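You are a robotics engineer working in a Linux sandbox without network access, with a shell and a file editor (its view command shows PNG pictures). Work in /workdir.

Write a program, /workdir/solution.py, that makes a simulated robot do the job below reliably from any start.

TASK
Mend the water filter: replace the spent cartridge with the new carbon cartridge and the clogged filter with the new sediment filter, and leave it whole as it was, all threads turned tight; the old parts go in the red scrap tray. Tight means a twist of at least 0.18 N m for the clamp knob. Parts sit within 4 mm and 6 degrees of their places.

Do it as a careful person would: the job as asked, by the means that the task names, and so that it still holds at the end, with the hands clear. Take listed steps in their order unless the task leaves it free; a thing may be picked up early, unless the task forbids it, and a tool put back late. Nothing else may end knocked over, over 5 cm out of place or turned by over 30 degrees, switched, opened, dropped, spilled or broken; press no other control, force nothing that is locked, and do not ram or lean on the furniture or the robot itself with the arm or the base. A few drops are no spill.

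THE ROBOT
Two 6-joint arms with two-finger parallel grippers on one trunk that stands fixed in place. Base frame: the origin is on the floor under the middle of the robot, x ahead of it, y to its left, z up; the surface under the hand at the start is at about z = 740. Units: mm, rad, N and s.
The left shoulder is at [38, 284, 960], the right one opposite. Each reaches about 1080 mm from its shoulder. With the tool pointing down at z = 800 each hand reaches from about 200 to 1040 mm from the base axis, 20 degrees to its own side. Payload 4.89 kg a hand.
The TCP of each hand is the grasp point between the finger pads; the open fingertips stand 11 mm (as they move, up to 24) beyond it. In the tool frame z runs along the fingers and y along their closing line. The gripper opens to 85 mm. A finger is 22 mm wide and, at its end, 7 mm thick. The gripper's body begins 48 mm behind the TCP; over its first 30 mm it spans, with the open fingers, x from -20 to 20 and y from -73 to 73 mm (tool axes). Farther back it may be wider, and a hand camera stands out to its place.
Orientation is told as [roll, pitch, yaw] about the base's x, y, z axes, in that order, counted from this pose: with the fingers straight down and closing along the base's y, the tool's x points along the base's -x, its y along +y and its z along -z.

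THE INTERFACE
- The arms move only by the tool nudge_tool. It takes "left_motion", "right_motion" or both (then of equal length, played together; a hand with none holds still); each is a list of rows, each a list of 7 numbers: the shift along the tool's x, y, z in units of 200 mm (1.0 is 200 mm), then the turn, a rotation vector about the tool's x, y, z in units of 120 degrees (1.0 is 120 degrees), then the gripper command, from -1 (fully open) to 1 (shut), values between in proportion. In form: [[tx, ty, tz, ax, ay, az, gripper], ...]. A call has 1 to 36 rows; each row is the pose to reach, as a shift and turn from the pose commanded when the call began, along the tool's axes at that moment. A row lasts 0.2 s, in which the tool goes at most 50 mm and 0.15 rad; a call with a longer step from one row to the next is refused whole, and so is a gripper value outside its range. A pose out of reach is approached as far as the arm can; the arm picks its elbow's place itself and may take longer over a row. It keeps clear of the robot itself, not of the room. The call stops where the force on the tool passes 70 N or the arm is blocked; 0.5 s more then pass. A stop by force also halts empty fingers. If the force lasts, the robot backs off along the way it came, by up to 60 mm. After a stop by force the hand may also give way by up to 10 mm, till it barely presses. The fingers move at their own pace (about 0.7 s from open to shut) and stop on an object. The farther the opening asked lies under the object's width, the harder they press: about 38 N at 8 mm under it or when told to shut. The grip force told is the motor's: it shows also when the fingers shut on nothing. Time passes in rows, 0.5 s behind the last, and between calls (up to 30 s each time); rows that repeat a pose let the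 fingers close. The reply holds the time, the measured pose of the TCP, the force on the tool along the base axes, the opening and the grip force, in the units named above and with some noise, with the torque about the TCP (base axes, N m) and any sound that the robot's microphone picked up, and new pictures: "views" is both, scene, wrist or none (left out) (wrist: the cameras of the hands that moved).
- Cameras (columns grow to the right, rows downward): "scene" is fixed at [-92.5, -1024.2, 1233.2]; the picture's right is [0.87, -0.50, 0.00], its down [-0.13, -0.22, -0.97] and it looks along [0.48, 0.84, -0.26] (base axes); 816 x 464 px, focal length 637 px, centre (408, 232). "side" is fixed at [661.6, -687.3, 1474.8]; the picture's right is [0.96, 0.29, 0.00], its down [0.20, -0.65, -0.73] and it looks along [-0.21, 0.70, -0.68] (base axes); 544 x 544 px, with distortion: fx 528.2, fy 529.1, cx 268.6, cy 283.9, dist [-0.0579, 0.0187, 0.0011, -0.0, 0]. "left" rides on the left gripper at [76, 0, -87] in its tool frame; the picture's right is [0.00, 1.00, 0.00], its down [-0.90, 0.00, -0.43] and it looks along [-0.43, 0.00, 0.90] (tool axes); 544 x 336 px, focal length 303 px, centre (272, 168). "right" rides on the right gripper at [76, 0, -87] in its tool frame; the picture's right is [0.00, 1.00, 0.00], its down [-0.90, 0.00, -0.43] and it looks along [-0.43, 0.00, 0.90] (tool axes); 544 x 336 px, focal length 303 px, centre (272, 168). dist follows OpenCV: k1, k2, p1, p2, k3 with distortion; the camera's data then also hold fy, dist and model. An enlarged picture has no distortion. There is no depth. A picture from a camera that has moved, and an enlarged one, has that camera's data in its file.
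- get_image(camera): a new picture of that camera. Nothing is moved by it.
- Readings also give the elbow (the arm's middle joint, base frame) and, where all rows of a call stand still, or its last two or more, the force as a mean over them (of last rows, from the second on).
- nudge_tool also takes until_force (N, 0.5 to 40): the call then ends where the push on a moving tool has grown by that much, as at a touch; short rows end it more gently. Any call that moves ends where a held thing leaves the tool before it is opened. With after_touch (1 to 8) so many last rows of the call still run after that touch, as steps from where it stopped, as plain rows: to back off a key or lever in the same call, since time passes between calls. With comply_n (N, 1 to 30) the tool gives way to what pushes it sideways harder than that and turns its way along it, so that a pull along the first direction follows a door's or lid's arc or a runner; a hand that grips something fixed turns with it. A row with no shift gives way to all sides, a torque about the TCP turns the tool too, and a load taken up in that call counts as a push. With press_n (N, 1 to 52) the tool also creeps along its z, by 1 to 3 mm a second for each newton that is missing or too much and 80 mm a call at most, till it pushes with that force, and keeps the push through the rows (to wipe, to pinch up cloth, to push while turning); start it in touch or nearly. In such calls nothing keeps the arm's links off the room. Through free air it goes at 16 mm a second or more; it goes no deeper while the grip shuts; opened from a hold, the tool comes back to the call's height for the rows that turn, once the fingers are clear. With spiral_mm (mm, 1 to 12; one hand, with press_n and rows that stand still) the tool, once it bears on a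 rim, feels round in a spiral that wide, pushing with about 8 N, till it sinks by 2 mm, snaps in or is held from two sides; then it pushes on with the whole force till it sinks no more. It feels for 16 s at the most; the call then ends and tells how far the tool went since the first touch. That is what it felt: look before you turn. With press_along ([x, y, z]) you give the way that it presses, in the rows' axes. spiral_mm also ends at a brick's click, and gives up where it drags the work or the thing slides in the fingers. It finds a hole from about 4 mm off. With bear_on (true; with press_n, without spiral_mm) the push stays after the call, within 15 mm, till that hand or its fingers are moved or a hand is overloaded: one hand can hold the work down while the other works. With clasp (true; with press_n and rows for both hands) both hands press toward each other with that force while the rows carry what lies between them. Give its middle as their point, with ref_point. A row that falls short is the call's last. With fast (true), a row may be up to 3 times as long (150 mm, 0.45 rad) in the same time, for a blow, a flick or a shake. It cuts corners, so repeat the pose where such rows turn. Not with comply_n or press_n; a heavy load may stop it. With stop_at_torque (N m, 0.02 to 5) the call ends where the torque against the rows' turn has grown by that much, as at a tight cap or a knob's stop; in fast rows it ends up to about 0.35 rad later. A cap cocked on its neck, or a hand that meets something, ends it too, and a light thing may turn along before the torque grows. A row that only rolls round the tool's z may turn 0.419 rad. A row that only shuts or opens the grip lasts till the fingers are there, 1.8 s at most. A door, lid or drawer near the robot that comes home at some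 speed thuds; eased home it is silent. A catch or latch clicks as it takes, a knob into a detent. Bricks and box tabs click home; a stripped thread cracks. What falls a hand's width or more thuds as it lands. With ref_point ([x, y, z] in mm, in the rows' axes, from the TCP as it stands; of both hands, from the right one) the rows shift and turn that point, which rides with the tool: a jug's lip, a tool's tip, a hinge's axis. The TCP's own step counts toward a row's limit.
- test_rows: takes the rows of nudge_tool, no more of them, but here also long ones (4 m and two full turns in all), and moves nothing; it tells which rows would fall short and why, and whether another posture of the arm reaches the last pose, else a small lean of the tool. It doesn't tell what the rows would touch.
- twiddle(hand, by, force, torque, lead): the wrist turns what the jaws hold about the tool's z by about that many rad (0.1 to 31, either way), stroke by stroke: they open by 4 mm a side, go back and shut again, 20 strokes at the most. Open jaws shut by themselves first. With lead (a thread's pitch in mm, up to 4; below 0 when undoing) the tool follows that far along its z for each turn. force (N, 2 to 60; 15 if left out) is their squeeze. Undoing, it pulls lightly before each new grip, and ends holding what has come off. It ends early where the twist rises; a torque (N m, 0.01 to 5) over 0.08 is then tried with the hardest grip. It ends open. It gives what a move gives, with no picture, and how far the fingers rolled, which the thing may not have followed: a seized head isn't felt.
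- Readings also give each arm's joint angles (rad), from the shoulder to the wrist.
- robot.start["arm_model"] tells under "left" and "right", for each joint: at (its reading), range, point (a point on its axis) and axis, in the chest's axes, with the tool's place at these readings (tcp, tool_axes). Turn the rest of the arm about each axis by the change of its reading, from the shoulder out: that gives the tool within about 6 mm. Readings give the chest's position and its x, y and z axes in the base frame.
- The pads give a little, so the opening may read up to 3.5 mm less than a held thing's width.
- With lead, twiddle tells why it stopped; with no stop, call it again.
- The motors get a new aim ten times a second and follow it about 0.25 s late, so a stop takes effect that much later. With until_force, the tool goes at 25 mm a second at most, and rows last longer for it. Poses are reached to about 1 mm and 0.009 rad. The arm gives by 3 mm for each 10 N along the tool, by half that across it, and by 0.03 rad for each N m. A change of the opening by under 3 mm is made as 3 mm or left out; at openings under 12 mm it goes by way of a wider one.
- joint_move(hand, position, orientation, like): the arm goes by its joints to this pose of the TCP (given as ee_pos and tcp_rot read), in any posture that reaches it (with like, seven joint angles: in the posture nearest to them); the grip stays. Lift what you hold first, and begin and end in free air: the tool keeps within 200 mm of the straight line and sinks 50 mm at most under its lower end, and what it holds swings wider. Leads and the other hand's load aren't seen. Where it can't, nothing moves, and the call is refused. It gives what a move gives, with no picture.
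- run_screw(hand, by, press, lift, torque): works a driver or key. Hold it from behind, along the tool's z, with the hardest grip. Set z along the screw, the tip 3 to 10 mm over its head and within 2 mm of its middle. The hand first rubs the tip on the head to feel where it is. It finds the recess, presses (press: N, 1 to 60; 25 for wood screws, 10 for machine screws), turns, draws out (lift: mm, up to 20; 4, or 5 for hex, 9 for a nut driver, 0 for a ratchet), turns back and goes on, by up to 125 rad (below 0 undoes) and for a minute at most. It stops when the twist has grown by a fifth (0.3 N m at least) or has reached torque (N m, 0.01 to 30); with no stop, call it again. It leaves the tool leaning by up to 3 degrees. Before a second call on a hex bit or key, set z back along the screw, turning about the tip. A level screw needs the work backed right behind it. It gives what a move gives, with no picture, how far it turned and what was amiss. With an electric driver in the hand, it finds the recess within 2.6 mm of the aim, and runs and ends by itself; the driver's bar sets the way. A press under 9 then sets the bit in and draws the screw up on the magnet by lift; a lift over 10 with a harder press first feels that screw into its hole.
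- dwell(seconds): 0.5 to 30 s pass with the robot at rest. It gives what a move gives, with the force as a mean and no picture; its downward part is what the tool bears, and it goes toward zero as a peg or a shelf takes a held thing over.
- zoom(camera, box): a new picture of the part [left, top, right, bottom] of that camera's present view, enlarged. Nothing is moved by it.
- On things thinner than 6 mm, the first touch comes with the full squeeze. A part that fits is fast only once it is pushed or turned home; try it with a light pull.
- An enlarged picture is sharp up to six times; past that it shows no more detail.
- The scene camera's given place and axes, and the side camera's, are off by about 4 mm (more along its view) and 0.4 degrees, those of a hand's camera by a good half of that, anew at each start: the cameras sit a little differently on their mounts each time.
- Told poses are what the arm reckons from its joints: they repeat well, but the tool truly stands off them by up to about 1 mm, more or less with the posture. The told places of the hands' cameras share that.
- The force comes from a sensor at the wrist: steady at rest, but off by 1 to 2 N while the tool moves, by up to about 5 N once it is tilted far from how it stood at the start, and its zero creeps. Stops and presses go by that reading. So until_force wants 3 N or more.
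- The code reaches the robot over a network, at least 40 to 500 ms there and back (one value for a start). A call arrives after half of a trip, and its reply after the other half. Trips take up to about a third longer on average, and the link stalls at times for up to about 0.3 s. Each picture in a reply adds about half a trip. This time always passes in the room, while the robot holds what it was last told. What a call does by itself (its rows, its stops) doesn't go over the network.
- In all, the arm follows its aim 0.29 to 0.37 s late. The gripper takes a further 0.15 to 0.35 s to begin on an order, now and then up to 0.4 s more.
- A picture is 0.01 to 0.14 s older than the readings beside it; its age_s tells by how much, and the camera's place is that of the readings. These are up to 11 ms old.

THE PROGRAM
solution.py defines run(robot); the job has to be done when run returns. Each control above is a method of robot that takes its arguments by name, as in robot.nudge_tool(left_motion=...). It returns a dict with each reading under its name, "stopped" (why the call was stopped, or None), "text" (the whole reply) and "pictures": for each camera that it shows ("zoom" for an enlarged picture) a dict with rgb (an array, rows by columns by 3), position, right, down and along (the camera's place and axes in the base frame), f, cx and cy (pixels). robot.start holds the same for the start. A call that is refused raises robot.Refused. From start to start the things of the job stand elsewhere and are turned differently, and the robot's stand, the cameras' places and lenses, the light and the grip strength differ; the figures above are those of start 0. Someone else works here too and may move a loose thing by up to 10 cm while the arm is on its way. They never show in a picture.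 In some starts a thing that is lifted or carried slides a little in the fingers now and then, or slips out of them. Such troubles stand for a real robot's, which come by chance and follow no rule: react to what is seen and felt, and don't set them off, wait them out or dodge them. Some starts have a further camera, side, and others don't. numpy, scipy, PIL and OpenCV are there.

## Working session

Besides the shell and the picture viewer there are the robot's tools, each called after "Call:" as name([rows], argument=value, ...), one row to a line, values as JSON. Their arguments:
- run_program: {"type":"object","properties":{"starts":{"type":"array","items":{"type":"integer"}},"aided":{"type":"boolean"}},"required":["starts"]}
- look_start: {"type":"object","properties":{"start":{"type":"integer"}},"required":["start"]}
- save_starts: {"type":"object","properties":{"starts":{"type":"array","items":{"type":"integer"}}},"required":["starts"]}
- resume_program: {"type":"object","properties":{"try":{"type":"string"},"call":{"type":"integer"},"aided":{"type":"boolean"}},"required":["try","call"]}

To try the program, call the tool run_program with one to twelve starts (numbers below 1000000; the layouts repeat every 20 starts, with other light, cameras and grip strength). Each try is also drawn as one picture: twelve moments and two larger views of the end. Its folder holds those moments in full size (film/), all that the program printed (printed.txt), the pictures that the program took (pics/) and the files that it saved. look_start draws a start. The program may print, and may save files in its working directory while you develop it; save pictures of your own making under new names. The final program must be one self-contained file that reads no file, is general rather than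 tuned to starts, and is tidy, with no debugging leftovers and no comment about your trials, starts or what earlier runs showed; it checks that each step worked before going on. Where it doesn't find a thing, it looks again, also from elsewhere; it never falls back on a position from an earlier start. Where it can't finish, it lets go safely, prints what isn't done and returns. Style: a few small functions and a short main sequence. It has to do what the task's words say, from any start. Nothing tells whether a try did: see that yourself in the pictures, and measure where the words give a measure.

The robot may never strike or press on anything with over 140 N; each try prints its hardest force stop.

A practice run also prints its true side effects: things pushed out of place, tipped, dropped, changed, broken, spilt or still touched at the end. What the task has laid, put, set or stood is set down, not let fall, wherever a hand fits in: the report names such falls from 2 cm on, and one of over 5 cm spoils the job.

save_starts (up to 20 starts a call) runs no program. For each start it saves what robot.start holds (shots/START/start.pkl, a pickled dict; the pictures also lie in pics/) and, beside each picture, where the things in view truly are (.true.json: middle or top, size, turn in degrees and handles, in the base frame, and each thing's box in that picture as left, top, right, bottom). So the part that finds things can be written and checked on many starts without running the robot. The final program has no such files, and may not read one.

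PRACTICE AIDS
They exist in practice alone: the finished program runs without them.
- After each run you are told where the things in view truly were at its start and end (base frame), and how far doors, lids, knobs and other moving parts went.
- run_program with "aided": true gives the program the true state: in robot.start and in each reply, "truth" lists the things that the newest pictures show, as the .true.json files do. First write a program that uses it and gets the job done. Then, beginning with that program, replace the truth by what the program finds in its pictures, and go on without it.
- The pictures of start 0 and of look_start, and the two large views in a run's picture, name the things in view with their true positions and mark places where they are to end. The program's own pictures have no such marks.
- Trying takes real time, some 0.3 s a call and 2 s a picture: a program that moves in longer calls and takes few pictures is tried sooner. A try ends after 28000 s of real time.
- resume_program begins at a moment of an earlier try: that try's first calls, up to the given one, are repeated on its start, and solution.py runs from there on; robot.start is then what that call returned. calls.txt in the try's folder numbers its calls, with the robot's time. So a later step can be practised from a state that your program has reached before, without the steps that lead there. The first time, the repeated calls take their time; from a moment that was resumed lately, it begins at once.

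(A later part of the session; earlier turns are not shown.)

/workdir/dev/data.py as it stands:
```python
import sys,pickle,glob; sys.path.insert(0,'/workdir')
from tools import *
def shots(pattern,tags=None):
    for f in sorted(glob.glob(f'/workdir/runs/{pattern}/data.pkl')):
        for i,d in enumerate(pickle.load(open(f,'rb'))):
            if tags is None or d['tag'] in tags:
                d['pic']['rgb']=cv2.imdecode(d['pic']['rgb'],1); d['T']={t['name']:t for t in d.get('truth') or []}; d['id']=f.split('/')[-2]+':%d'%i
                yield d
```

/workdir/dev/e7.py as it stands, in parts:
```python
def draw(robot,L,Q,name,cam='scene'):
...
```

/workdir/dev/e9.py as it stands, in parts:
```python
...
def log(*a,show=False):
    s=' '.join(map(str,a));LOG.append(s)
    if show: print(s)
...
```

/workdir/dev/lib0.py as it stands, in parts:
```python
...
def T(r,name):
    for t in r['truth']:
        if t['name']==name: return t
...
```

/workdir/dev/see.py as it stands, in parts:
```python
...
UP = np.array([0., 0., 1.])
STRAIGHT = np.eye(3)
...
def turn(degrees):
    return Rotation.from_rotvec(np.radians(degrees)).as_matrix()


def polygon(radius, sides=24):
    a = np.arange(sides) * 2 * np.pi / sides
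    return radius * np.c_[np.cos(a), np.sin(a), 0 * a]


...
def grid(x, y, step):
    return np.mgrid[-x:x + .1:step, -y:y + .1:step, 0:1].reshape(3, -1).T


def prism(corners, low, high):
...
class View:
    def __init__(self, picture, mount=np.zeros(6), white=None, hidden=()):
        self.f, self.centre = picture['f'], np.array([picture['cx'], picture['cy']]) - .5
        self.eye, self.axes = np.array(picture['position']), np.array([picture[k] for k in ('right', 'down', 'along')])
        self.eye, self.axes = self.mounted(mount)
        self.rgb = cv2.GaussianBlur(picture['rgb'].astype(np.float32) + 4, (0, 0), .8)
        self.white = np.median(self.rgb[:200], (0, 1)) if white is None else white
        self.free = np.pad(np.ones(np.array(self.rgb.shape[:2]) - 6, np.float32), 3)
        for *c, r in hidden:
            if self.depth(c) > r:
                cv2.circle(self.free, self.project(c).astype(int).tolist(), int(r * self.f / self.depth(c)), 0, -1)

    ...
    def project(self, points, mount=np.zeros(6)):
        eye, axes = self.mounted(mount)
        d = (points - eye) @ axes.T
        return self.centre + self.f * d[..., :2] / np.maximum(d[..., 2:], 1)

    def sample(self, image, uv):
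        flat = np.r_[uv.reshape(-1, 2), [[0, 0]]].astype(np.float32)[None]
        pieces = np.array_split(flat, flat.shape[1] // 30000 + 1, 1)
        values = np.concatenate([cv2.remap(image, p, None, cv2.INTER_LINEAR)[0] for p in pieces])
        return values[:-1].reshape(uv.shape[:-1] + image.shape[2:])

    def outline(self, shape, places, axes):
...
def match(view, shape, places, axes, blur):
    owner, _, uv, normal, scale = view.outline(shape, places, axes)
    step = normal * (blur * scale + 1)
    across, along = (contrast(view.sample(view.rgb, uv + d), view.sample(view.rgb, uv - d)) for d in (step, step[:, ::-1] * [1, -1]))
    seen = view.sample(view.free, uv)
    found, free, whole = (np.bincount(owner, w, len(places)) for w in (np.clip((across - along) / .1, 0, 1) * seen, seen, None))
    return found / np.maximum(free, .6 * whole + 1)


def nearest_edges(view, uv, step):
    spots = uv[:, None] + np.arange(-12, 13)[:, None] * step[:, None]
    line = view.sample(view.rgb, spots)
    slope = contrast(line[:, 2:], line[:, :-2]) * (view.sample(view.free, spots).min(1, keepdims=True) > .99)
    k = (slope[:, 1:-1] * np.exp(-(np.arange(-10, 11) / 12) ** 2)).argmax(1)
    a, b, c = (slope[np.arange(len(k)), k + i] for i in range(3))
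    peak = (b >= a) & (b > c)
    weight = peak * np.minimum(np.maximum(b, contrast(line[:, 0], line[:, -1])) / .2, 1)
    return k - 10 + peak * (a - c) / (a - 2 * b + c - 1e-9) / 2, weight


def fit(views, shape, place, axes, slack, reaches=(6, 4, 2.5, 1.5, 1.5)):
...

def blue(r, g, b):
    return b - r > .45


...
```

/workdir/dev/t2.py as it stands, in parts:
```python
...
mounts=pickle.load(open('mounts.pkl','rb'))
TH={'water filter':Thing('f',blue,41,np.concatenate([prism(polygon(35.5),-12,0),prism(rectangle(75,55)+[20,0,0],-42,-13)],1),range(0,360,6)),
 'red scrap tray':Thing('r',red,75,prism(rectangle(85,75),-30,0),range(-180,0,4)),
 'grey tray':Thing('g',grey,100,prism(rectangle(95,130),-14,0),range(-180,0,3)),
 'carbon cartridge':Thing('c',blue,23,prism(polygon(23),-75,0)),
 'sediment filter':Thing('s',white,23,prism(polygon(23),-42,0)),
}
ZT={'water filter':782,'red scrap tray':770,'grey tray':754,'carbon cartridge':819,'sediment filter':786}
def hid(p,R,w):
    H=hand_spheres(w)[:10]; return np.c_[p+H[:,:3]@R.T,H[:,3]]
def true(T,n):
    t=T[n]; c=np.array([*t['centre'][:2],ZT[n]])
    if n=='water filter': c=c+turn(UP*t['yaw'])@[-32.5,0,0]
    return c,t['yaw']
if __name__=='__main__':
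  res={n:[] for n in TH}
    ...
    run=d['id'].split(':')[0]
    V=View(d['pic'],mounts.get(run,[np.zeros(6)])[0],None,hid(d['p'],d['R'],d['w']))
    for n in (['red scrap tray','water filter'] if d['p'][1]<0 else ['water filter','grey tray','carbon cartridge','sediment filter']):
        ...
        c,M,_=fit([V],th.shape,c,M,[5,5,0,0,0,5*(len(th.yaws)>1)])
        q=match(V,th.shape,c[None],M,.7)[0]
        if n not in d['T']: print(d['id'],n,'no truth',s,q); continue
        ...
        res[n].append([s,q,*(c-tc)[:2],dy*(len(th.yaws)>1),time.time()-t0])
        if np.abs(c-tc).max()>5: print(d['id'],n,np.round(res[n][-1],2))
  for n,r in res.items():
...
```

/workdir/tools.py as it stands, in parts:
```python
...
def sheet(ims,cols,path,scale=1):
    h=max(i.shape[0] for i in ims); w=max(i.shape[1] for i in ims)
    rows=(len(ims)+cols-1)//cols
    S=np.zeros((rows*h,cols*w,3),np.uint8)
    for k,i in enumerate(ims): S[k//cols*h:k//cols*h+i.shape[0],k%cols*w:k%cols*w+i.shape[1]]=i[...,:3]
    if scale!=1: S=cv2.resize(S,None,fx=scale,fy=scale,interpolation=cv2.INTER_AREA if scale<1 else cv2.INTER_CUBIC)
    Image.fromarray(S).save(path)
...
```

View /workdir/v.png

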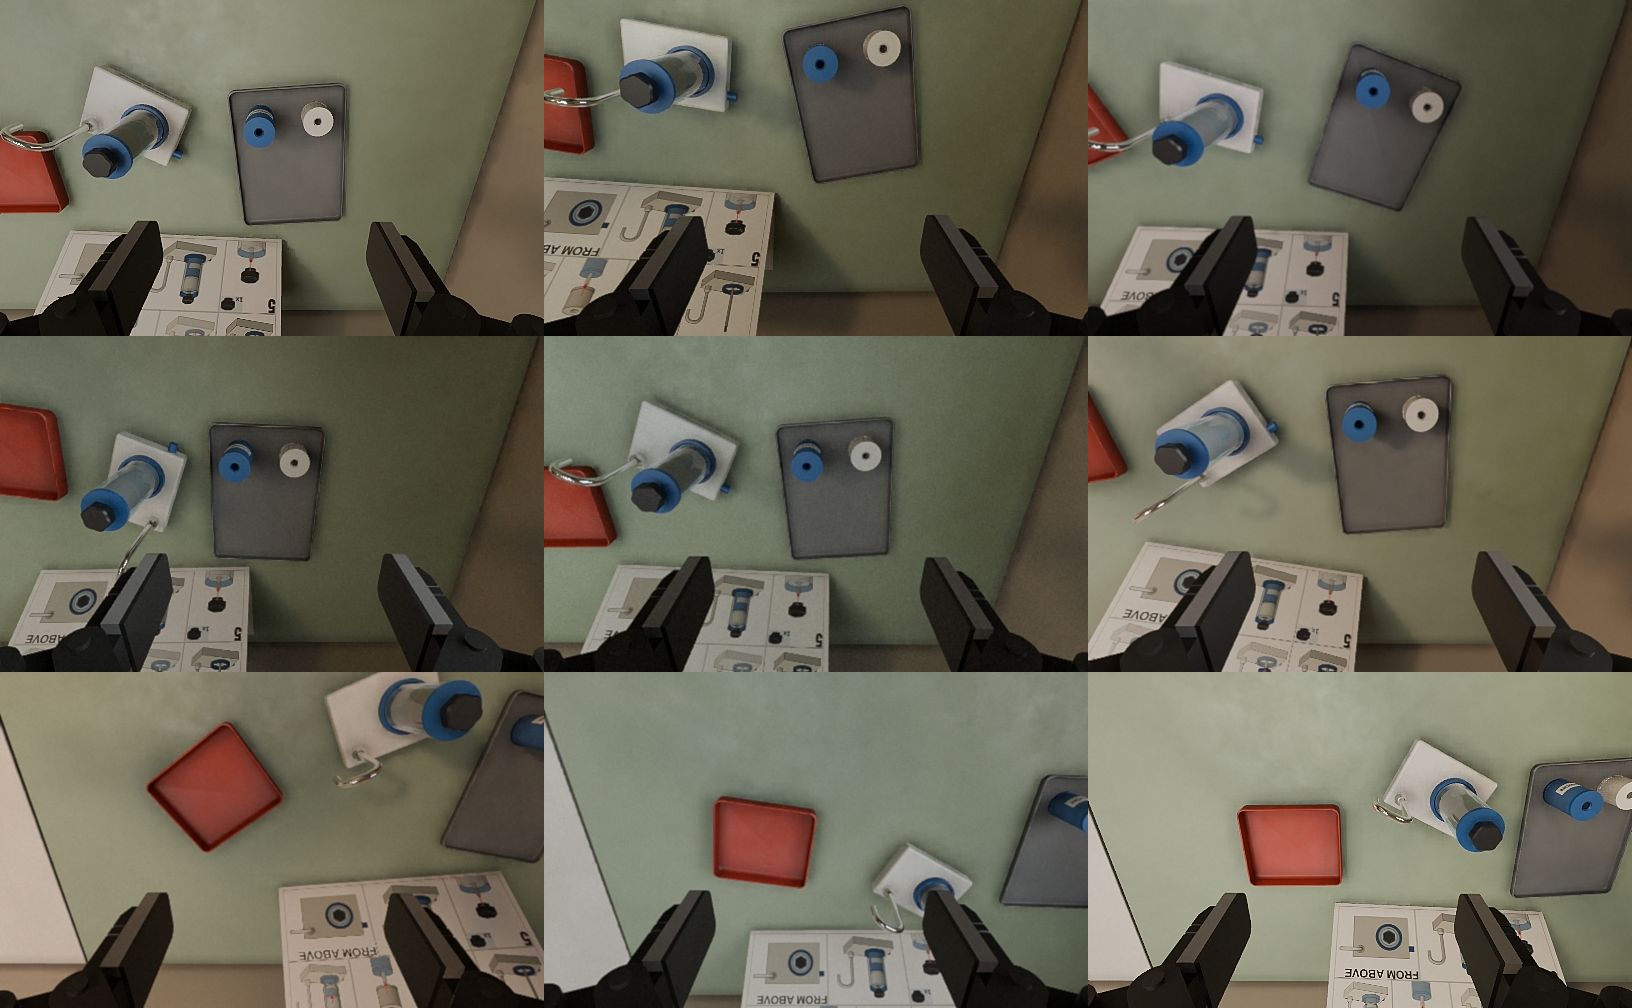

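```bash
cd /workdir/dev && python3 - <<'E'
s=open('see.py').read()
i=s.index('def blue(')
s=s[:i]+'''BLUE, ORANGE, RED, GREY = (-2, 0, 2), (2, 1, -3), (2, -2, 0), (12, -24, 12)
WHITE, BLACK = (1.5, 1.5, 1.5), (-1.2, -1.2, -1.2)


class Thing:
    def __init__(self, name, tint, radius, shape, yaws=(0,)):
        self.name, self.tint, self.radius, self.shape, self.yaws = name, tint, radius, shape, yaws
        self.place, self.axes = None, STRAIGHT


def search(view, thing, places, turns):
    places = places[view.sample(view.free, view.project(places)) > 0]
    tint = np.log(view.rgb) @ np.float32(thing.tint)
    inner, outer = (view.project(places[:, None] + polygon(thing.radius * k, 12)) for k in (.8, 1.8))
    around = np.median(view.sample(tint, outer), 1, keepdims=True)
    share = (np.clip(view.sample(tint, inner) - around, 0, 1) * view.sample(view.free, inner)).mean(1)
    best = np.argsort(-share)[:600]
    scores = np.array([match(view, thing.shape, places[best], axes, 2) for axes in turns]) * np.minimum(share[best] * 2, 1)
    i, j = np.unravel_index(scores.argmax(), scores.shape)
    return scores[i, j], places[best[j]], turns[i]
'''
s=s.replace("cv2.remap(image, p, None, cv2.INTER_LINEAR)","cv2.remap(image, p, None, cv2.INTER_LINEAR, borderMode=cv2.BORDER_REPLICATE)")
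s=s.replace("white=None, ","").replace("        self.white = np.median(self.rgb[:200], (0, 1)) if white is None else white\n","")
open('see.py','w').write(s)
s=open('t2.py').read()
for c in 'blue red grey white'.split(): s=s.replace(','+c+',',','+c.upper()+',')
s=s.replace("[0],None,hid","[0],hid")
s=s.replace("if __name__","""def draw(im,V,shape,c,M,col=(0,255,0),s=1):
    for u in V.outline(shape,c[None],M)[2]: cv2.circle(im,tuple(((u+.5)*s*16-8).astype(int).tolist()),12,col,-1,cv2.LINE_AA,4)
ims=[]
if __name__""")
s=s.replace("np.round(res[n][-1],2))","np.round(res[n][-1],2).tolist());im=d['pic']['rgb'].copy();draw(im,V,th.shape,c,M);draw(im,V,th.shape,tc,turn(UP*ty),(255,255,0));ims.append(im)")
s+="  sheet(ims[:12],3,'../v.png',1.2)\n"
open('t2.py','w').write(s)
E
python3 t2.py
```

```text
010_start1:0 red scrap tray [0.99, 0.8, 7.89, 0.82, -0.48, 0.39]
010_start1:1 sediment filter [0.94, 0.91, -24.17, -79.23, 0.0, 0.05]
010_start4:1 grey tray [0.98, 0.96, -10.03, 13.47, 0.49, 0.46]
010_start5:0 red scrap tray [0.95, 0.88, 8.82, -6.79, -1.12, 0.43]
010_start5:0 water filter [0.83, 0.78, 4.58, -8.07, 2.24, 1.21]
010_start5:1 carbon cartridge [0.98, 0.98, 5.16, -4.48, 0.0, 0.06]
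010_start5:1 sediment filter [0.96, 0.93, 23.92, -98.49, 0.0, 0.06]
010_start6:0 red scrap tray no truth 0.9472460505799944 0.9252065007422889
010_start6:1 grey tray [0.95, 0.82, -5.89, 3.89, 3.83, 0.5]
010_start7:1 grey tray [0.97, 0.93, -7.72, 1.94, 0.55, 0.48]
010_start7:1 sediment filter [0.99, 0.9, 0.08, -87.56, 0.0, 0.05]
010_start8:0 water filter [0.84, 0.67, 12.23, 69.69, -143.67, 1.35]
010_start8:1 grey tray [0.99, 0.97, 2.22, 8.82, -1.94, 0.5]
010_start9:0 red scrap tray [0.96, 0.87, 5.65, -0.58, 2.48, 0.43]
011_start11:1 grey tray [0.99, 0.97, -2.37, 8.49, 0.42, 0.42]
011_start12:1 grey tray [1.0, 0.96, 0.85, -8.63, -0.63, 0.46]
011_start12:1 sediment filter [1.0, 0.92, -21.62, -80.75, 0.0, 0.05]
011_start13:0 water filter [0.81, 0.8, -4.0, -5.04, -1.78, 1.2]
011_start13:1 sediment filter [0.99, 0.97, 8.72, -89.23, 0.0, 0.05]
011_start14:1 sediment filter [0.99, 1.0, 20.06, -91.14, 0.0, 0.05]
011_start15:1 grey tray [1.0, 0.97, 2.39, 8.39, -0.25, 0.42]
011_start16:1 grey tray [0.96, 0.94, 1.4, -7.22, -0.46, 0.5]
011_start17:0 water filter [0.58, 0.55, -179.54, 195.78, -151.98, 1.23]
011_start17:1 grey tray no truth 0.9826293477431305 0.9082262212877831
011_start17:1 sediment filter [0.97, 0.96, 10.77, -86.33, 0.0, 0.05]
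011_start19:0 red scrap tray no truth 0.964108117165104 0.9186490668404487
011_start25:1 sediment filter [0.97, 0.91, 20.69, -92.24, 0.0, 0.05]
water filter 36 
 min [   0.58    0.55 -179.54   -8.07 -151.98    1.05] 
 med [ 0.83  0.81 -0.27 -0.52 -0.03  1.21] 
 max [  0.94   0.91  12.23 195.78   6.98   1.35]
red scrap tray 16 
 min [ 0.94  0.8  -2.24 -6.79 -5.34  0.37] 
 med [ 0.96  0.9   1.55  0.24 -0.86  0.43] 
 max [1.   0.98 8.82 4.5  2.48 0.45]
grey tray 17 
 min [  0.95   0.82 -10.03  -8.63  -1.94   0.41] 
 med [ 0.99  0.96 -2.02  3.35  0.29  0.46] 
 max [ 1.    0.99  4.65 13.47  3.83  0.52]
carbon cartridge 18 
 min [ 0.94  0.95 -2.28 -4.48  0.    0.05] 
 med [ 0.97  0.98  0.07 -0.16  0.    0.05] 
 max [1.   1.   5.16 4.66 0.   0.06]
sediment filter 18 
 min [ 9.400e-01  9.000e-01 -2.417e+01 -9.849e+01  0.000e+00  5.000e-02] 
 med [ 0.99  0.98  0.2  -1.68  0.    0.05] 
 max [ 1.    1.   23.92  3.66  0.    0.06]
```

View /workdir/v.png

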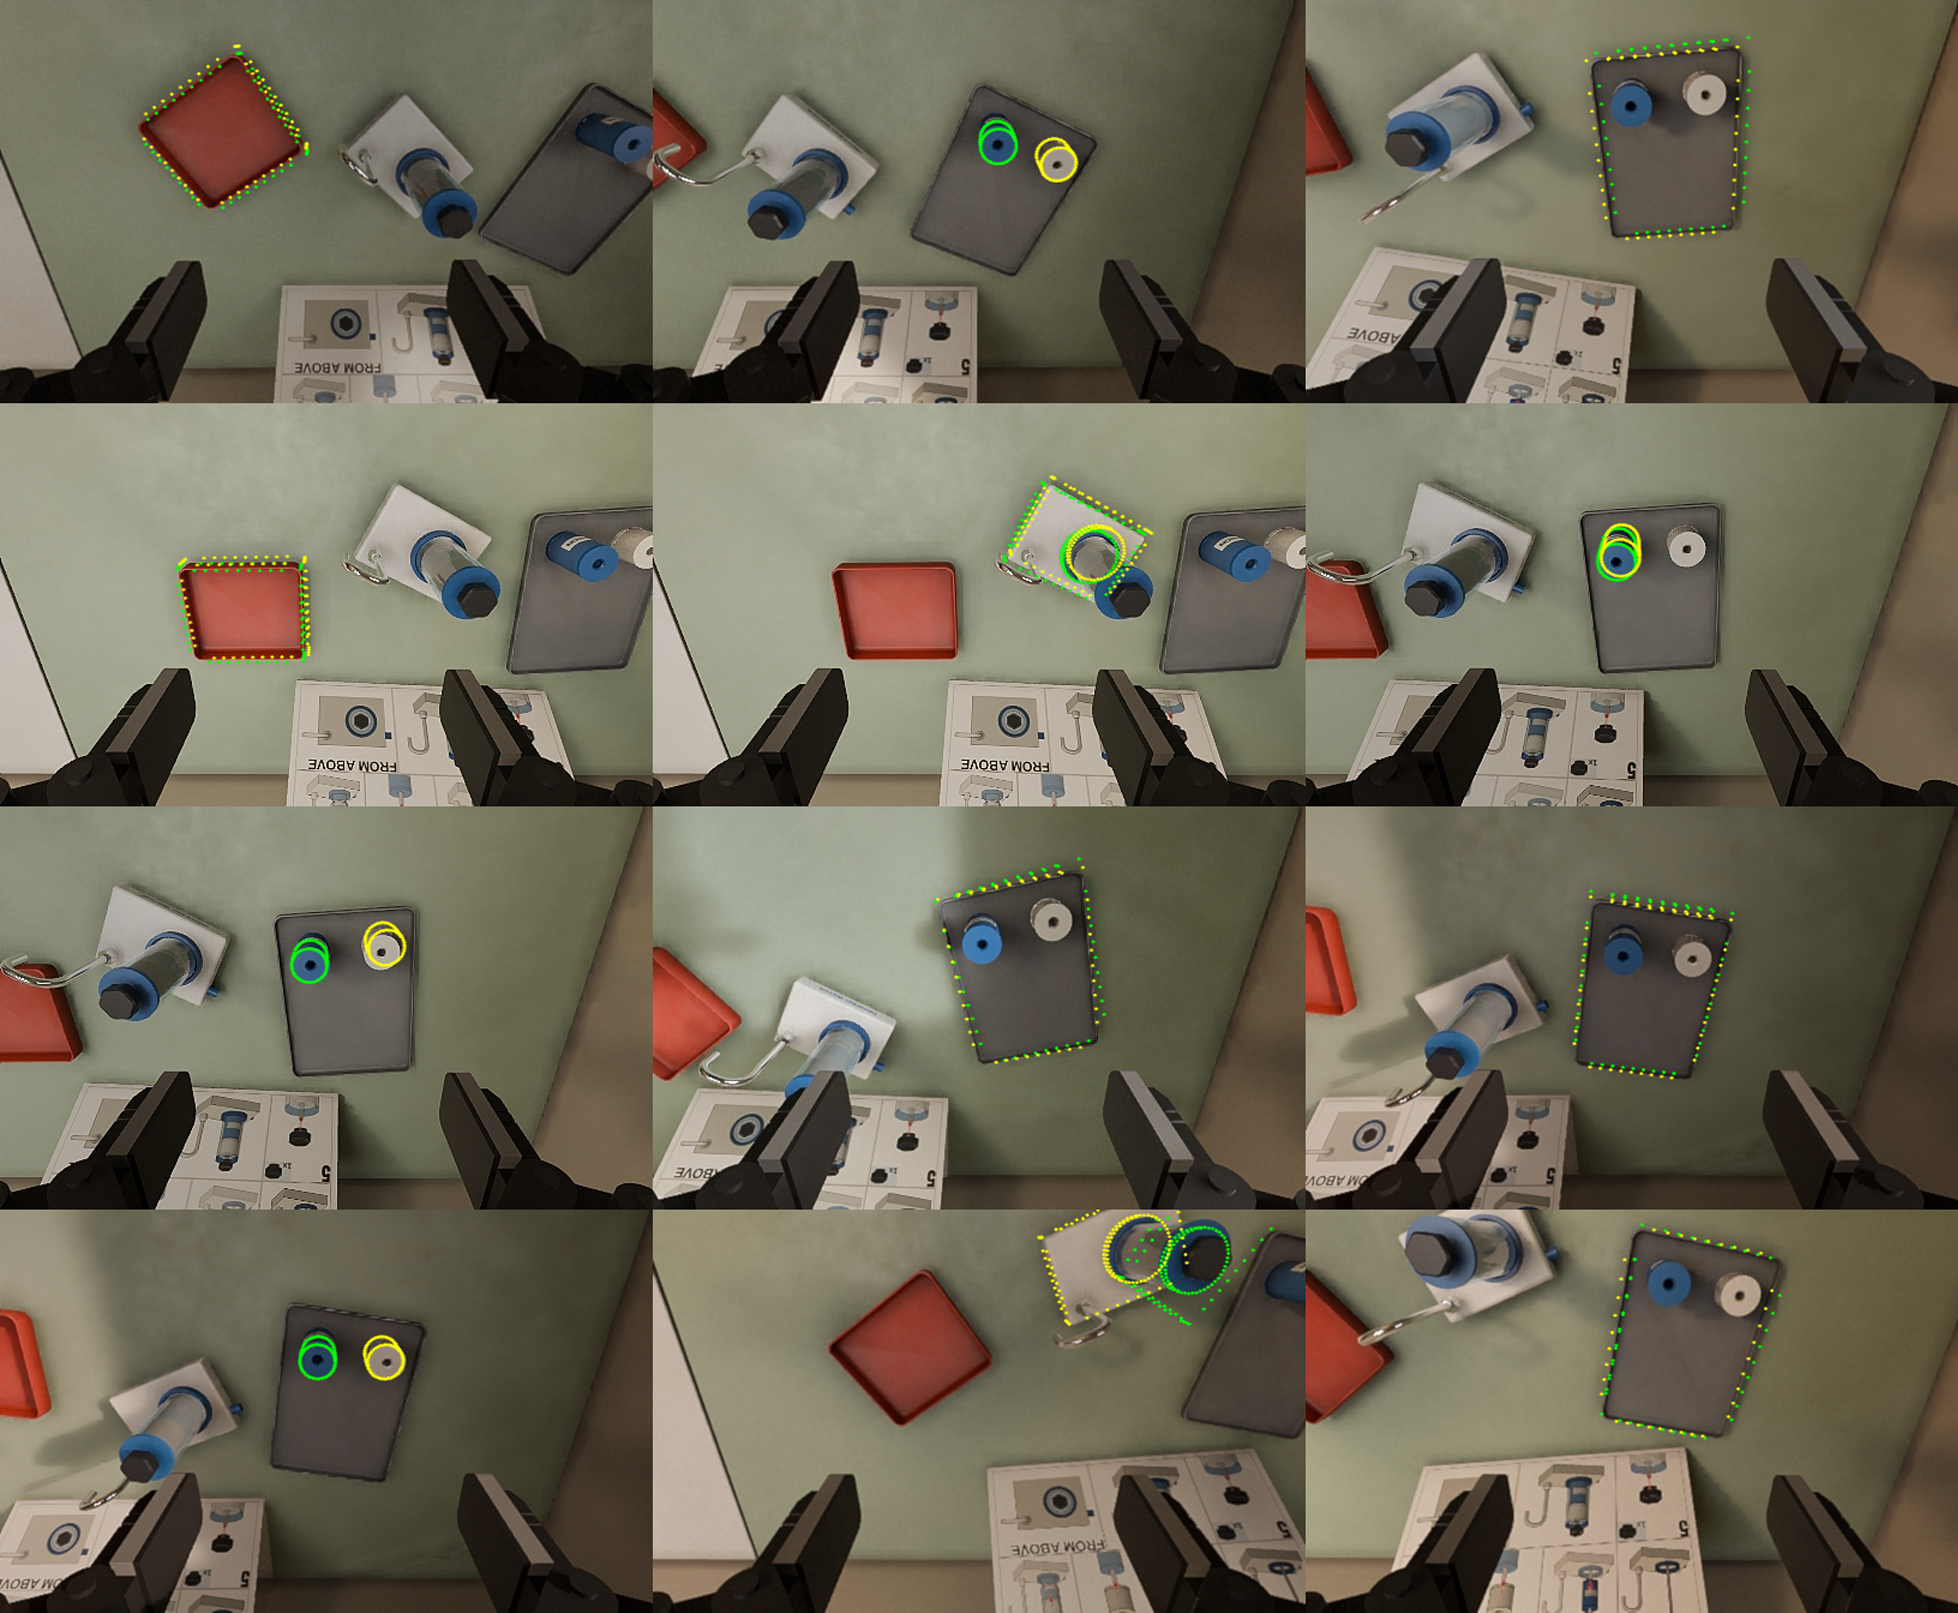

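```bash
cd /workdir/dev && python3 - <<'E'
exec(open('t2.py').read().split("if __name__")[0])
for run,i,n in (('010_start4',1,'grey tray'),('010_start5',0,'red scrap tray')):
    d=list(shots(run,['survey']))[i]; V=View(d['pic']); th=TH[n]
    s,c,M=search(V,th,grid(300,500,4)+[650,0,ZT[n]],[turn(UP*y) for y in th.yaws])
    c,M,_=fit([V],th.shape,c,M,[5,5,0,0,0,5]); tc,ty=true(d['T'],n)
    print(c,tc,match(V,th.shape,c[None],M,.7),match(V,th.shape,tc[None],turn(UP*ty),.7),d['T'][n])
    im=cv2.resize(d['pic']['rgb'],None,fx=4,fy=4,interpolation=cv2.INTER_CUBIC); draw(im,V,th.shape,c,M,s=4); draw(im,V,th.shape,tc,turn(UP*ty),(255,255,0),s=4)
    u=(V.project(c)*4).astype(int); ims.append(im[max(u[1]-400,0):u[1]+400,u[0]-400:u[0]+400])
sheet(ims,2,'../v.png')
E
```

```text
[592.97257706 261.46758117 754.        ] [603. 248. 754.] [0.96018276] [0.76633588] {'name': 'grey tray', 'centre': [603.0, 248.0, 747.0], 'size': [190.0, 260.0, 14.0], 'yaw': -85.0, 'tilt': 0, 'foot_top_z': [740.0, 754.0]}
[ 688.80705633 -271.69321469  770.        ] [ 680. -265.  770.] [0.89497925] [0.82158168] {'name': 'red scrap tray', 'centre': [680.0, -265.0, 755.0], 'size': [170.0, 150.0, 30.0], 'yaw': -89.0, 'tilt': 0, 'foot_top_z': [740.0, 770.0]}
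```

View /workdir/v.png

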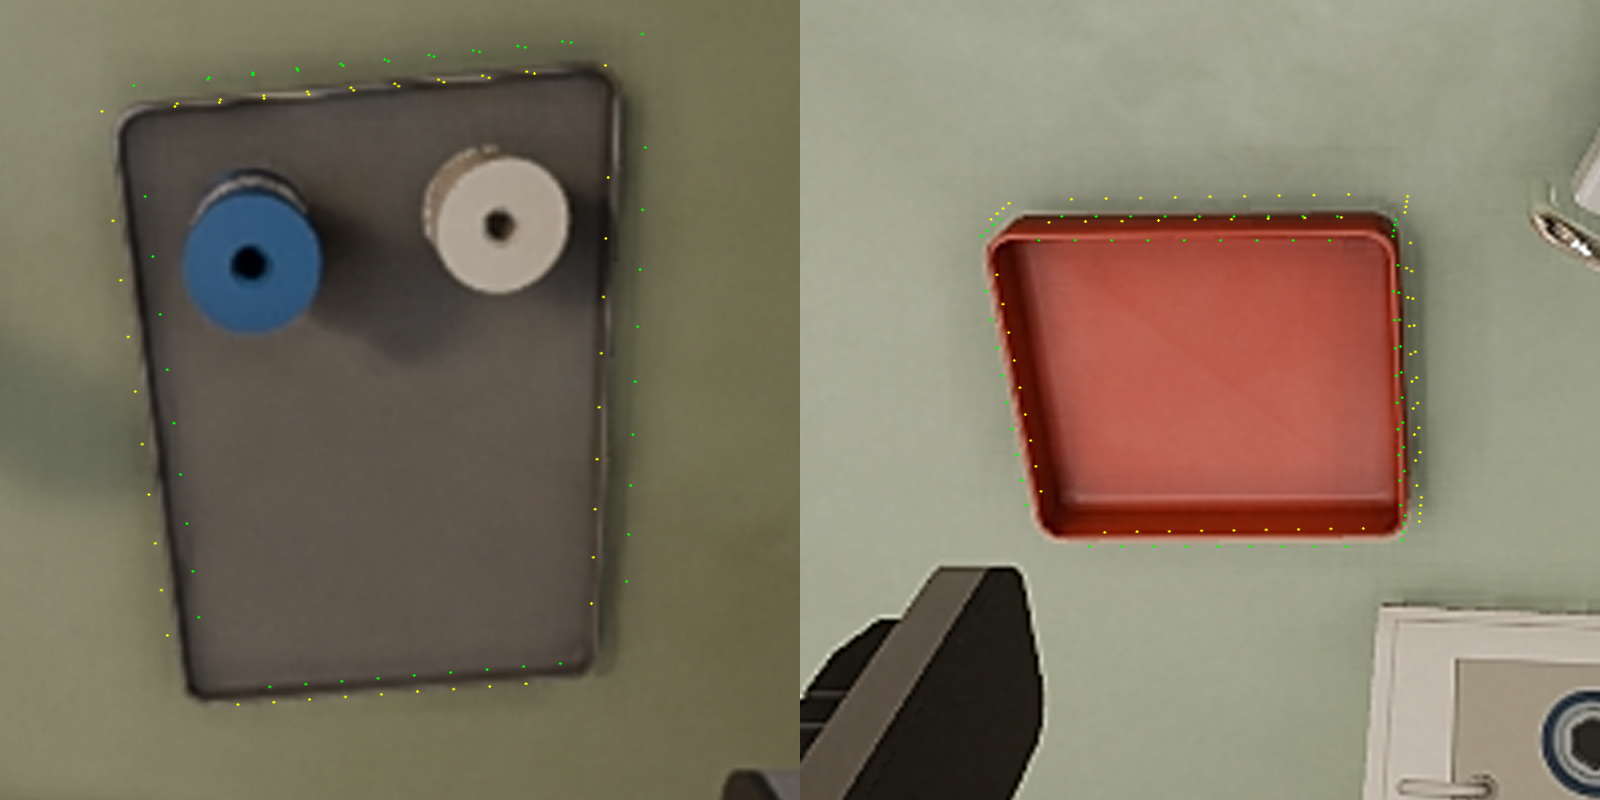

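```bash
cd /workdir/dev && python3 - <<'E'
s=open('see.py').read()
s=s.replace("""    found, free, whole = (np.bincount(owner, w, len(places)) for w in (np.clip((across - along) / .1, 0, 1) * seen, seen, None))
""","""    edge = np.maximum(across - along, 0)
    found, free, whole = (np.bincount(owner, w, len(places)) for w in (edge / (edge + .4) * seen, seen, None))
""")
s=s.replace("""BLUE, ORANGE, RED, GREY = (-2, 0, 2), (2, 1, -3), (2, -2, 0), (12, -24, 12)
WHITE, BLACK = (1.5, 1.5, 1.5), (-1.2, -1.2, -1.2)
""","""BLUE, RED, GREY = [(-2, 0, 2)], [(2, -2, 0)], [(12, -24, 12)]
ORANGE, WHITE, BLACK = [(0, 4, -4), (8, 0, -8)], [(4, 0, 0), (0, 0, 4)], [(-3, 0, 0), (0, 0, -3)]
""")
s=s.replace("np.float32(thing.tint)","np.float32(thing.tint).T")
s=s.replace("(np.clip(view.sample(tint, inner) - around, 0, 1) * view","(np.clip(view.sample(tint, inner) - around, 0, 1).min(2) * view")
s=s.replace("def nearest_edges","""def support(view, shape, place, axes):
    _, _, uv, normal, scale = view.outline(shape, place[None], axes)
    steps, weight = nearest_edges(view, uv, normal * np.maximum(scale, 2) / 5)
    seen = view.sample(view.free, uv)
    return (weight * (abs(steps) < 3.5)).sum() / max(seen.sum(), .6 * len(seen) + 1)


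def nearest_edges""")
open('see.py','w').write(s)
s=open('t2.py').read()
s=s.replace("match(V,th.shape,c[None],M,.7)[0]","support(V,th.shape,c,M)").replace("max()>5","max()>7")
open('t2.py','w').write(s)
E
python3 t2.py
```

```text
010_start1:1 grey tray [0.51, 0.37, 265.37, -161.5, -65.11, 0.41]
010_start4:1 grey tray [0.54, 0.66, -0.98, 12.53, 0.47, 0.44]
010_start6:0 red scrap tray no truth 0.5675396238013786 0.51036066
011_start16:1 grey tray [0.45, 0.53, 1.4, -7.22, -0.46, 0.43]
011_start17:0 water filter [0.21, 0.34, -179.54, 195.78, -151.98, 1.18]
011_start17:1 grey tray no truth 0.4902230130000548 0.5552017
011_start18:1 grey tray [0.52, 0.64, 284.68, -133.34, -0.15, 0.48]
011_start19:0 red scrap tray no truth 0.6024170993797241 0.32258064
011_start19:1 grey tray [0.54, 0.57, 244.44, -192.63, -80.17, 0.43]
water filter 36 
 min [   0.21    0.34 -179.54   -5.07 -151.98    1.  ] 
 med [ 0.49  0.57 -0.45 -0.67  0.15  1.1 ] 
 max [  0.57   0.71   6.33 195.78   4.82   1.24]
red scrap tray 16 
 min [ 0.54  0.32 -3.85 -3.67 -2.82  0.33] 
 med [0.58 0.49 1.8  0.54 0.03 0.39] 
 max [0.64 0.71 4.24 4.65 2.68 0.43]
grey tray 17 
 min [   0.43    0.36   -3.78 -192.63  -80.17    0.39] 
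 med [ 0.52  0.55  0.06 -1.18 -0.15  0.42] 
 max [  0.56   0.81 284.68  12.53   1.16   0.48]
carbon cartridge 18 
 min [ 0.48  0.67 -1.9  -4.52  0.    0.04] 
 med [ 0.52  0.74  0.11 -0.2   0.    0.05] 
 max [0.59 0.81 5.22 4.66 0.   0.05]
sediment filter 18 
 min [ 0.57  0.56 -1.71 -5.41  0.    0.06] 
 med [ 0.63  0.84  0.3  -0.18  0.    0.06] 
 max [0.68 0.94 6.41 3.81 0.   0.07]
```

```bash
cd /workdir/dev && sed -i 's/\[(12, -24, 12)\]/[(11, -25, 11)]/' see.py && python3 t2.py | head -8; cat > t3.py <<'E'
exec(open('t2.py').read().split("if __name__")[0])
from collections import defaultdict
def cat(*a): return np.concatenate(a,1)
def tube(h): return prism(polygon(23),-h,0)
TH.update({'spent cartridge':Thing('s',BLACK,23,tube(75)),'clogged filter':Thing('s',ORANGE,23,tube(42)),
 'clear housing':Thing('h',BLUE,29,prism(polygon(29),-6,0)),
 'clamp knob':Thing('k',BLACK,15,prism(polygon(17.9,6),-14,-1),range(0,60,6))})
def true(T,n):
    t=T[n]; c=np.array(t['centre'],float)+[0,0,t['size'][2]/2]; return c,t['yaw']
PARTS=['clamp knob','clear housing','clogged filter','spent cartridge','carbon cartridge','sediment filter']
if __name__=='__main__':
  res=defaultdict(list); cur=None
  for d in shots('011_*'):
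    tag=d['tag']; run=d['id'].split(':')[0]
    if tag.startswith(('pre ','zpre ')): cur=tag.split(' ',1)[1]; tag=tag.split()[0]
    elif tag not in('grip','lower','released'): continue
    if cur not in d['T']: continue
    if d['T'][cur]['tilt']>1: continue
    V=View(d['pic'],mounts[run][0],hid(d['p'],d['R'],d['w'])); th=TH[cur]
    tc,ty=true(d['T'],cur); M0=turn(UP*ty)
    c,M,_=fit([V],th.shape,tc+np.random.uniform(-2,2,3),M0,[5,5,3,0,0,5*(len(th.yaws)>1)])
    q=support(V,th.shape,c,M)
    c2,M2,_=fit([V],th.shape,tc+[25,-12,0],M0,[5,5,3,0,0,5*(len(th.yaws)>1)]); q2=support(V,th.shape,c2,M2)
    e=(c-tc); H=turn(UP*np.degrees(np.arctan2(d['R'][0,1],d['R'][1,1])))
    res[cur,tag+('^' if abs(tc[1]-mounts[run][1][1])<10 else '_')].append([q,q2,*(H@e),(np.degrees(np.arctan2(M[1,0],M[0,0]))-ty+30)%60-30])
    if tag=='zpre' and len(res[cur,'zpre^'])+len(res[cur,'zpre_'])<3:
        im=d['pic']['rgb'].copy();draw(im,V,th.shape,c,M);ims.append(im)
  np.set_printoptions(suppress=True,linewidth=200)
  for k in sorted(res):
    r=np.array(res[k]); print('%-17s%-10s%2d'%(*k,len(r)),'q %.2f %.2f'%(r[:,0].min(),np.median(r[:,0])),'false %.2f'%r[:,1].max(),'bias',np.median(r[:,2:],0).round(1),'max',abs(r[:,2:]).max(0).round(1))
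  sheet(ims[:12],3,'../v.png',1.2)
E
python3 t3.py
```

```text
010_start4:1 grey tray [0.54, 0.66, -0.98, 12.53, 0.47, 0.43]
010_start6:0 red scrap tray no truth 0.5675396238013786 0.51036066
011_start16:1 grey tray [0.45, 0.53, 1.4, -7.22, -0.46, 0.45]
011_start17:0 water filter [0.21, 0.34, -179.54, 195.78, -151.98, 1.15]
011_start17:1 grey tray no truth 0.4902230130000548 0.5552017
011_start19:0 red scrap tray no truth 0.6024170993797241 0.32258064
water filter 36 
 min [   0.21    0.34 -179.54   -5.07 -151.98    1.02] 
carbon cartridge grip_     10 q 0.47 0.58 false 0.54 bias [ 1.2 -0.3 -0.5  0. ] max [3.2 1.  2.1 0. ]
carbon cartridge lower^     6 q 0.45 0.51 false 0.37 bias [ 1.9 -0.3 -1.3  0. ] max [3.9 1.2 2.7 0. ]
carbon cartridge lower_     3 q 0.00 0.48 false 0.26 bias [ 0.6  0.1 -0.   0. ] max [0.9 1.4 1.3 0. ]
carbon cartridge pre_      12 q 0.68 0.85 false 0.40 bias [-0.1 -0.3  0.6  0. ] max [1.  1.  1.1 0. ]
carbon cartridge released^  6 q 0.76 0.80 false 0.32 bias [ 0.4 -0.7 -0.2  0. ] max [1.6 1.4 0.8 0. ]
carbon cartridge released_  4 q 0.00 0.42 false 0.33 bias [-0.3 -0.5  0.5  0. ] max [0.8 2.3 1.7 0. ]Traceback (most recent call last):
  File "/workdir/dev/t3.py", line 30, in <module>
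    r=np.array(res[k]); print('%-17s%-10s%2d'%(*k,len(r)),'q %.2f %.2f'%(r[:,0].min(),np.median(r[:,0])),'false %.2f'%r[:,1].max(),'bias',np.median(r[:,2:],0).round(1),'max',abs(r[:,2:]).max(0).round(1))
                                                                         ~^^^^^
IndexError: too many indices for array: array is 1-dimensional, but 2 were indexed
```

View /workdir/v.png

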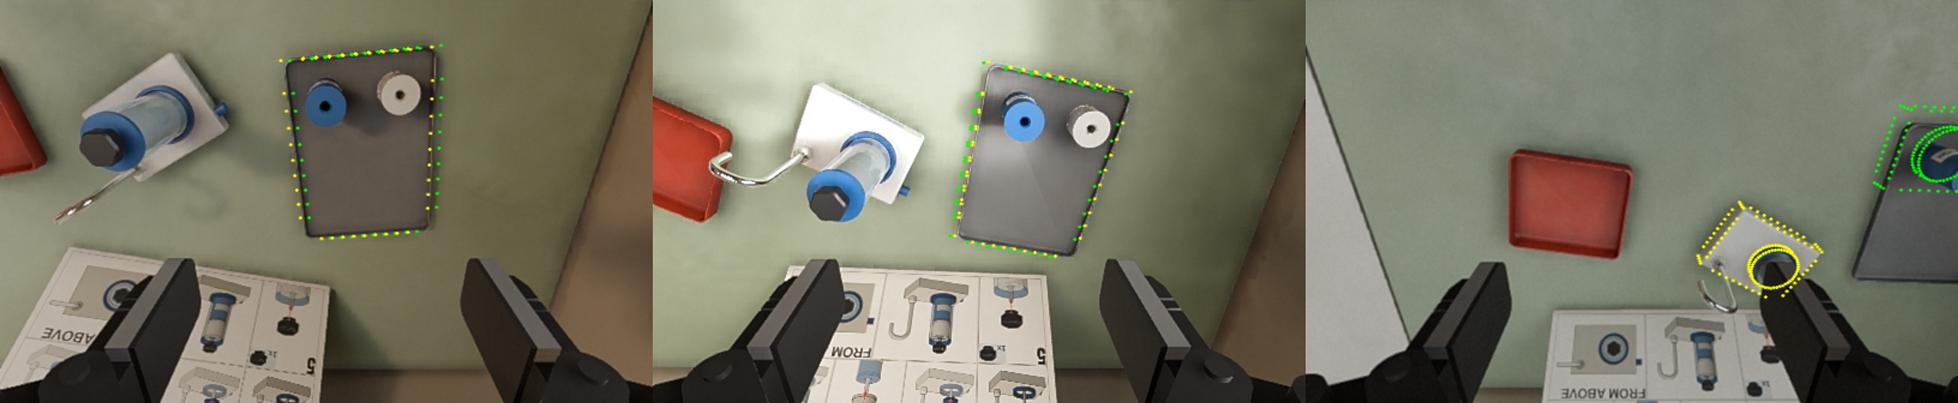

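```bash
cd /workdir/dev && sed -i "s/len(res\[cur,'zpre^'\])+len(res\[cur,'zpre_'\])<3/run=='011_start13'/" t3.py && python3 t3.py
```

```text
carbon cartridge grip_     10 q 0.48 0.62 false 0.54 bias [ 0.8 -0.3 -0.2  0. ] max [3.3 0.9 2.2 0. ]
carbon cartridge lower^     6 q 0.43 0.54 false 0.37 bias [ 2.  -0.3 -1.2  0. ] max [3.6 1.2 2.5 0. ]
carbon cartridge lower_     3 q 0.00 0.46 false 0.26 bias [ 1.2 -0.4 -0.1  0. ] max [1.5 1.  0.7 0. ]
carbon cartridge pre_      12 q 0.64 0.85 false 0.40 bias [-0.1 -0.4  0.4  0. ] max [1.  1.1 1.2 0. ]
carbon cartridge released^  6 q 0.70 0.80 false 0.32 bias [ 0.3 -0.7 -0.2  0. ] max [2.  1.4 0.7 0. ]
carbon cartridge released_  4 q 0.00 0.43 false 0.33 bias [ 0.2 -0.5  0.5  0. ] max [0.5 1.2 1.6 0. ]
carbon cartridge zpre_     13 q 0.76 0.88 false 0.43 bias [-0.3 -0.5  0.8  0. ] max [2.1 1.1 1.5 0. ]
clamp knob       grip^     10 q 0.26 0.35 false 0.34 bias [-1.6 -0.5  0.8 -0.8] max [3.7 3.2 3.4 2.4]
clamp knob       grip_     10 q 0.32 0.44 false 0.33 bias [-3.2 -0.1  1.4  0. ] max [4.  2.6 3.1 1.3]
clamp knob       lower^     7 q 0.19 0.30 false 0.37 bias [-2.2 -0.4  0.9 -1. ] max [3.9 2.2 3.4 2.1]
clamp knob       lower_    12 q 0.13 0.32 false 0.27 bias [-1.2  0.1  0.5  0.3] max [2.  2.3 1.9 1.9]
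clamp knob       pre^      10 q 0.38 0.46 false 0.30 bias [ 0.2 -0.9  1.2 -2.1] max [1.7 1.8 2.6 5.4]
clamp knob       pre_      10 q 0.33 0.39 false 0.26 bias [-1.3 -0.7  1.8 -0.6] max [2.5 1.7 3.9 3.7]
clamp knob       released^  7 q 0.34 0.50 false 0.35 bias [ 0.1 -0.5  0.8 -0.2] max [1.5 1.  3.  3.4]
clamp knob       released_ 13 q 0.28 0.42 false 0.30 bias [-0.  -0.4  0.9 -0.4] max [2.5 1.3 2.7 3.7]
clamp knob       zpre^     10 q 0.35 0.39 false 0.32 bias [ 0.5 -0.6  0.7 -2. ] max [1.7 1.8 1.8 6.5]
clamp knob       zpre_     10 q 0.27 0.34 false 0.23 bias [-0.6 -0.7  1.2  0.5] max [2.4 2.2 3.  2.6]
clear housing    grip^     10 q 0.17 0.38 false 0.50 bias [-0.1 -0.3 -0.2  0. ] max [2.1 4.7 2.5 0. ]
clear housing    grip_     10 q 0.32 0.39 false 0.35 bias [ 0.5 -0.2 -0.1  0. ] max [2.5 0.8 3.9 0. ]
clear housing    lower^     7 q 0.22 0.31 false 0.36 bias [ 0.3  0.1 -0.4  0. ] max [2.1 3.9 0.9 0. ]
clear housing    lower_    13 q 0.35 0.39 false 0.42 bias [ 0.1 -0.4 -0.2  0. ] max [1.1 1.5 0.6 0. ]
clear housing    pre^      10 q 0.73 0.83 false 0.30 bias [ 0.1 -0.2 -0.6  0. ] max [1.5 1.1 1.6 0. ]
clear housing    pre_      10 q 0.70 0.86 false 0.30 bias [ 0.1 -0.4 -0.4  0. ] max [1.1 1.5 1.  0. ]
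clear housing    released^  7 q 0.71 0.76 false 0.25 bias [ 0.5 -0.3 -0.9  0. ] max [1.5 1.1 1.6 0. ]
clear housing    released_ 13 q 0.71 0.80 false 0.27 bias [ 0.1 -0.3 -0.3  0. ] max [0.9 1.4 0.9 0. ]
clear housing    zpre^     10 q 0.73 0.80 false 0.30 bias [-0.2 -0.2  0.1  0. ] max [1.1 1.  0.6 0. ]
clear housing    zpre_     10 q 0.76 0.88 false 0.27 bias [ 0.  -0.4  0.2  0. ] max [0.9 1.4 0.3 0. ]
clogged filter   grip^     10 q 0.68 0.81 false 0.43 bias [ 0.  -0.5 -0.1  0. ] max [1.8 1.3 0.5 0. ]
clogged filter   lower_    10 q 0.65 0.82 false 0.34 bias [ 0.5 -0.4  0.1  0. ] max [1.3 1.1 0.8 0. ]
clogged filter   pre^      10 q 0.74 0.81 false 0.25 bias [-0.3 -0.3 -0.1  0. ] max [1.1 0.8 1.  0. ]
clogged filter   released_ 10 q 0.68 0.78 false 0.26 bias [-0.   0.   1.3  0. ] max [1.3 0.6 2.9 0. ]
clogged filter   zpre^     10 q 0.67 0.83 false 0.29 bias [-0.2 -0.2  0.3  0. ] max [1.3 0.9 0.6 0. ]
sediment filter  grip_     10 q 0.44 0.55 false 0.30 bias [ 1.5 -0.3 -1.2  0. ] max [3.3 1.8 2.1 0. ]
sediment filter  lower^     7 q 0.51 0.69 false 0.44 bias [-0.1 -0.4 -0.2  0. ] max [1.5 1.  0.5 0. ]
sediment filter  lower_     3 q 0.68 0.69 false 0.38 bias [ 0.2 -0.5  0.3 -0. ] max [0.5 1.1 0.5 0. ]
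sediment filter  pre_      10 q 0.77 0.84 false 0.23 bias [-0.8 -0.1  1.9  0. ] max [1.7 1.6 2.8 0. ]
sediment filter  released^  7 q 0.65 0.80 false 0.24 bias [-1.4 -0.5  2.1  0. ] max [2.1 0.9 4.  0. ]
sediment filter  released_  3 q 0.78 0.87 false 0.28 bias [-0.7 -0.3  2.2 -0. ] max [0.9 0.9 2.4 0. ]
sediment filter  zpre_     10 q 0.76 0.79 false 0.27 bias [-0.4 -0.1  1.1  0. ] max [1.4 1.6 2.  0. ]
spent cartridge  grip^      8 q 0.43 0.50 false 0.44 bias [ 2.7 -0.3  3.6  0. ] max [4.8 1.5 4.3 0. ]
spent cartridge  grip_      2 q 0.46 0.47 false 0.64 bias [ 2.7 -0.1  3.5  0. ] max [2.9 0.8 3.8 0. ]
spent cartridge  lower_    10 q 0.42 0.55 false 0.54 bias [ 1.6 -0.  -1.   0. ] max [2.2 1.  2.4 0. ]
spent cartridge  pre^       8 q 0.64 0.74 false 0.36 bias [ 0.1 -0.2  0.1  0. ] max [1.6 1.  1.  0. ]
spent cartridge  pre_       4 q 0.65 0.84 false 0.34 bias [-0.2 -0.5 -0.1  0. ] max [0.5 1.2 0.4 0. ]
spent cartridge  released_  6 q 0.70 0.80 false 0.23 bias [-1.4 -0.1  0.9  0. ] max [1.7 0.6 2.  0. ]
spent cartridge  zpre^      8 q 0.68 0.76 false 0.35 bias [-0.5 -0.3  0.5  0. ] max [1.1 0.9 1.1 0. ]
spent cartridge  zpre_      4 q 0.72 0.86 false 0.44 bias [-0.3 -0.6  0.1  0. ] max [0.5 1.2 0.4 0. ]
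```

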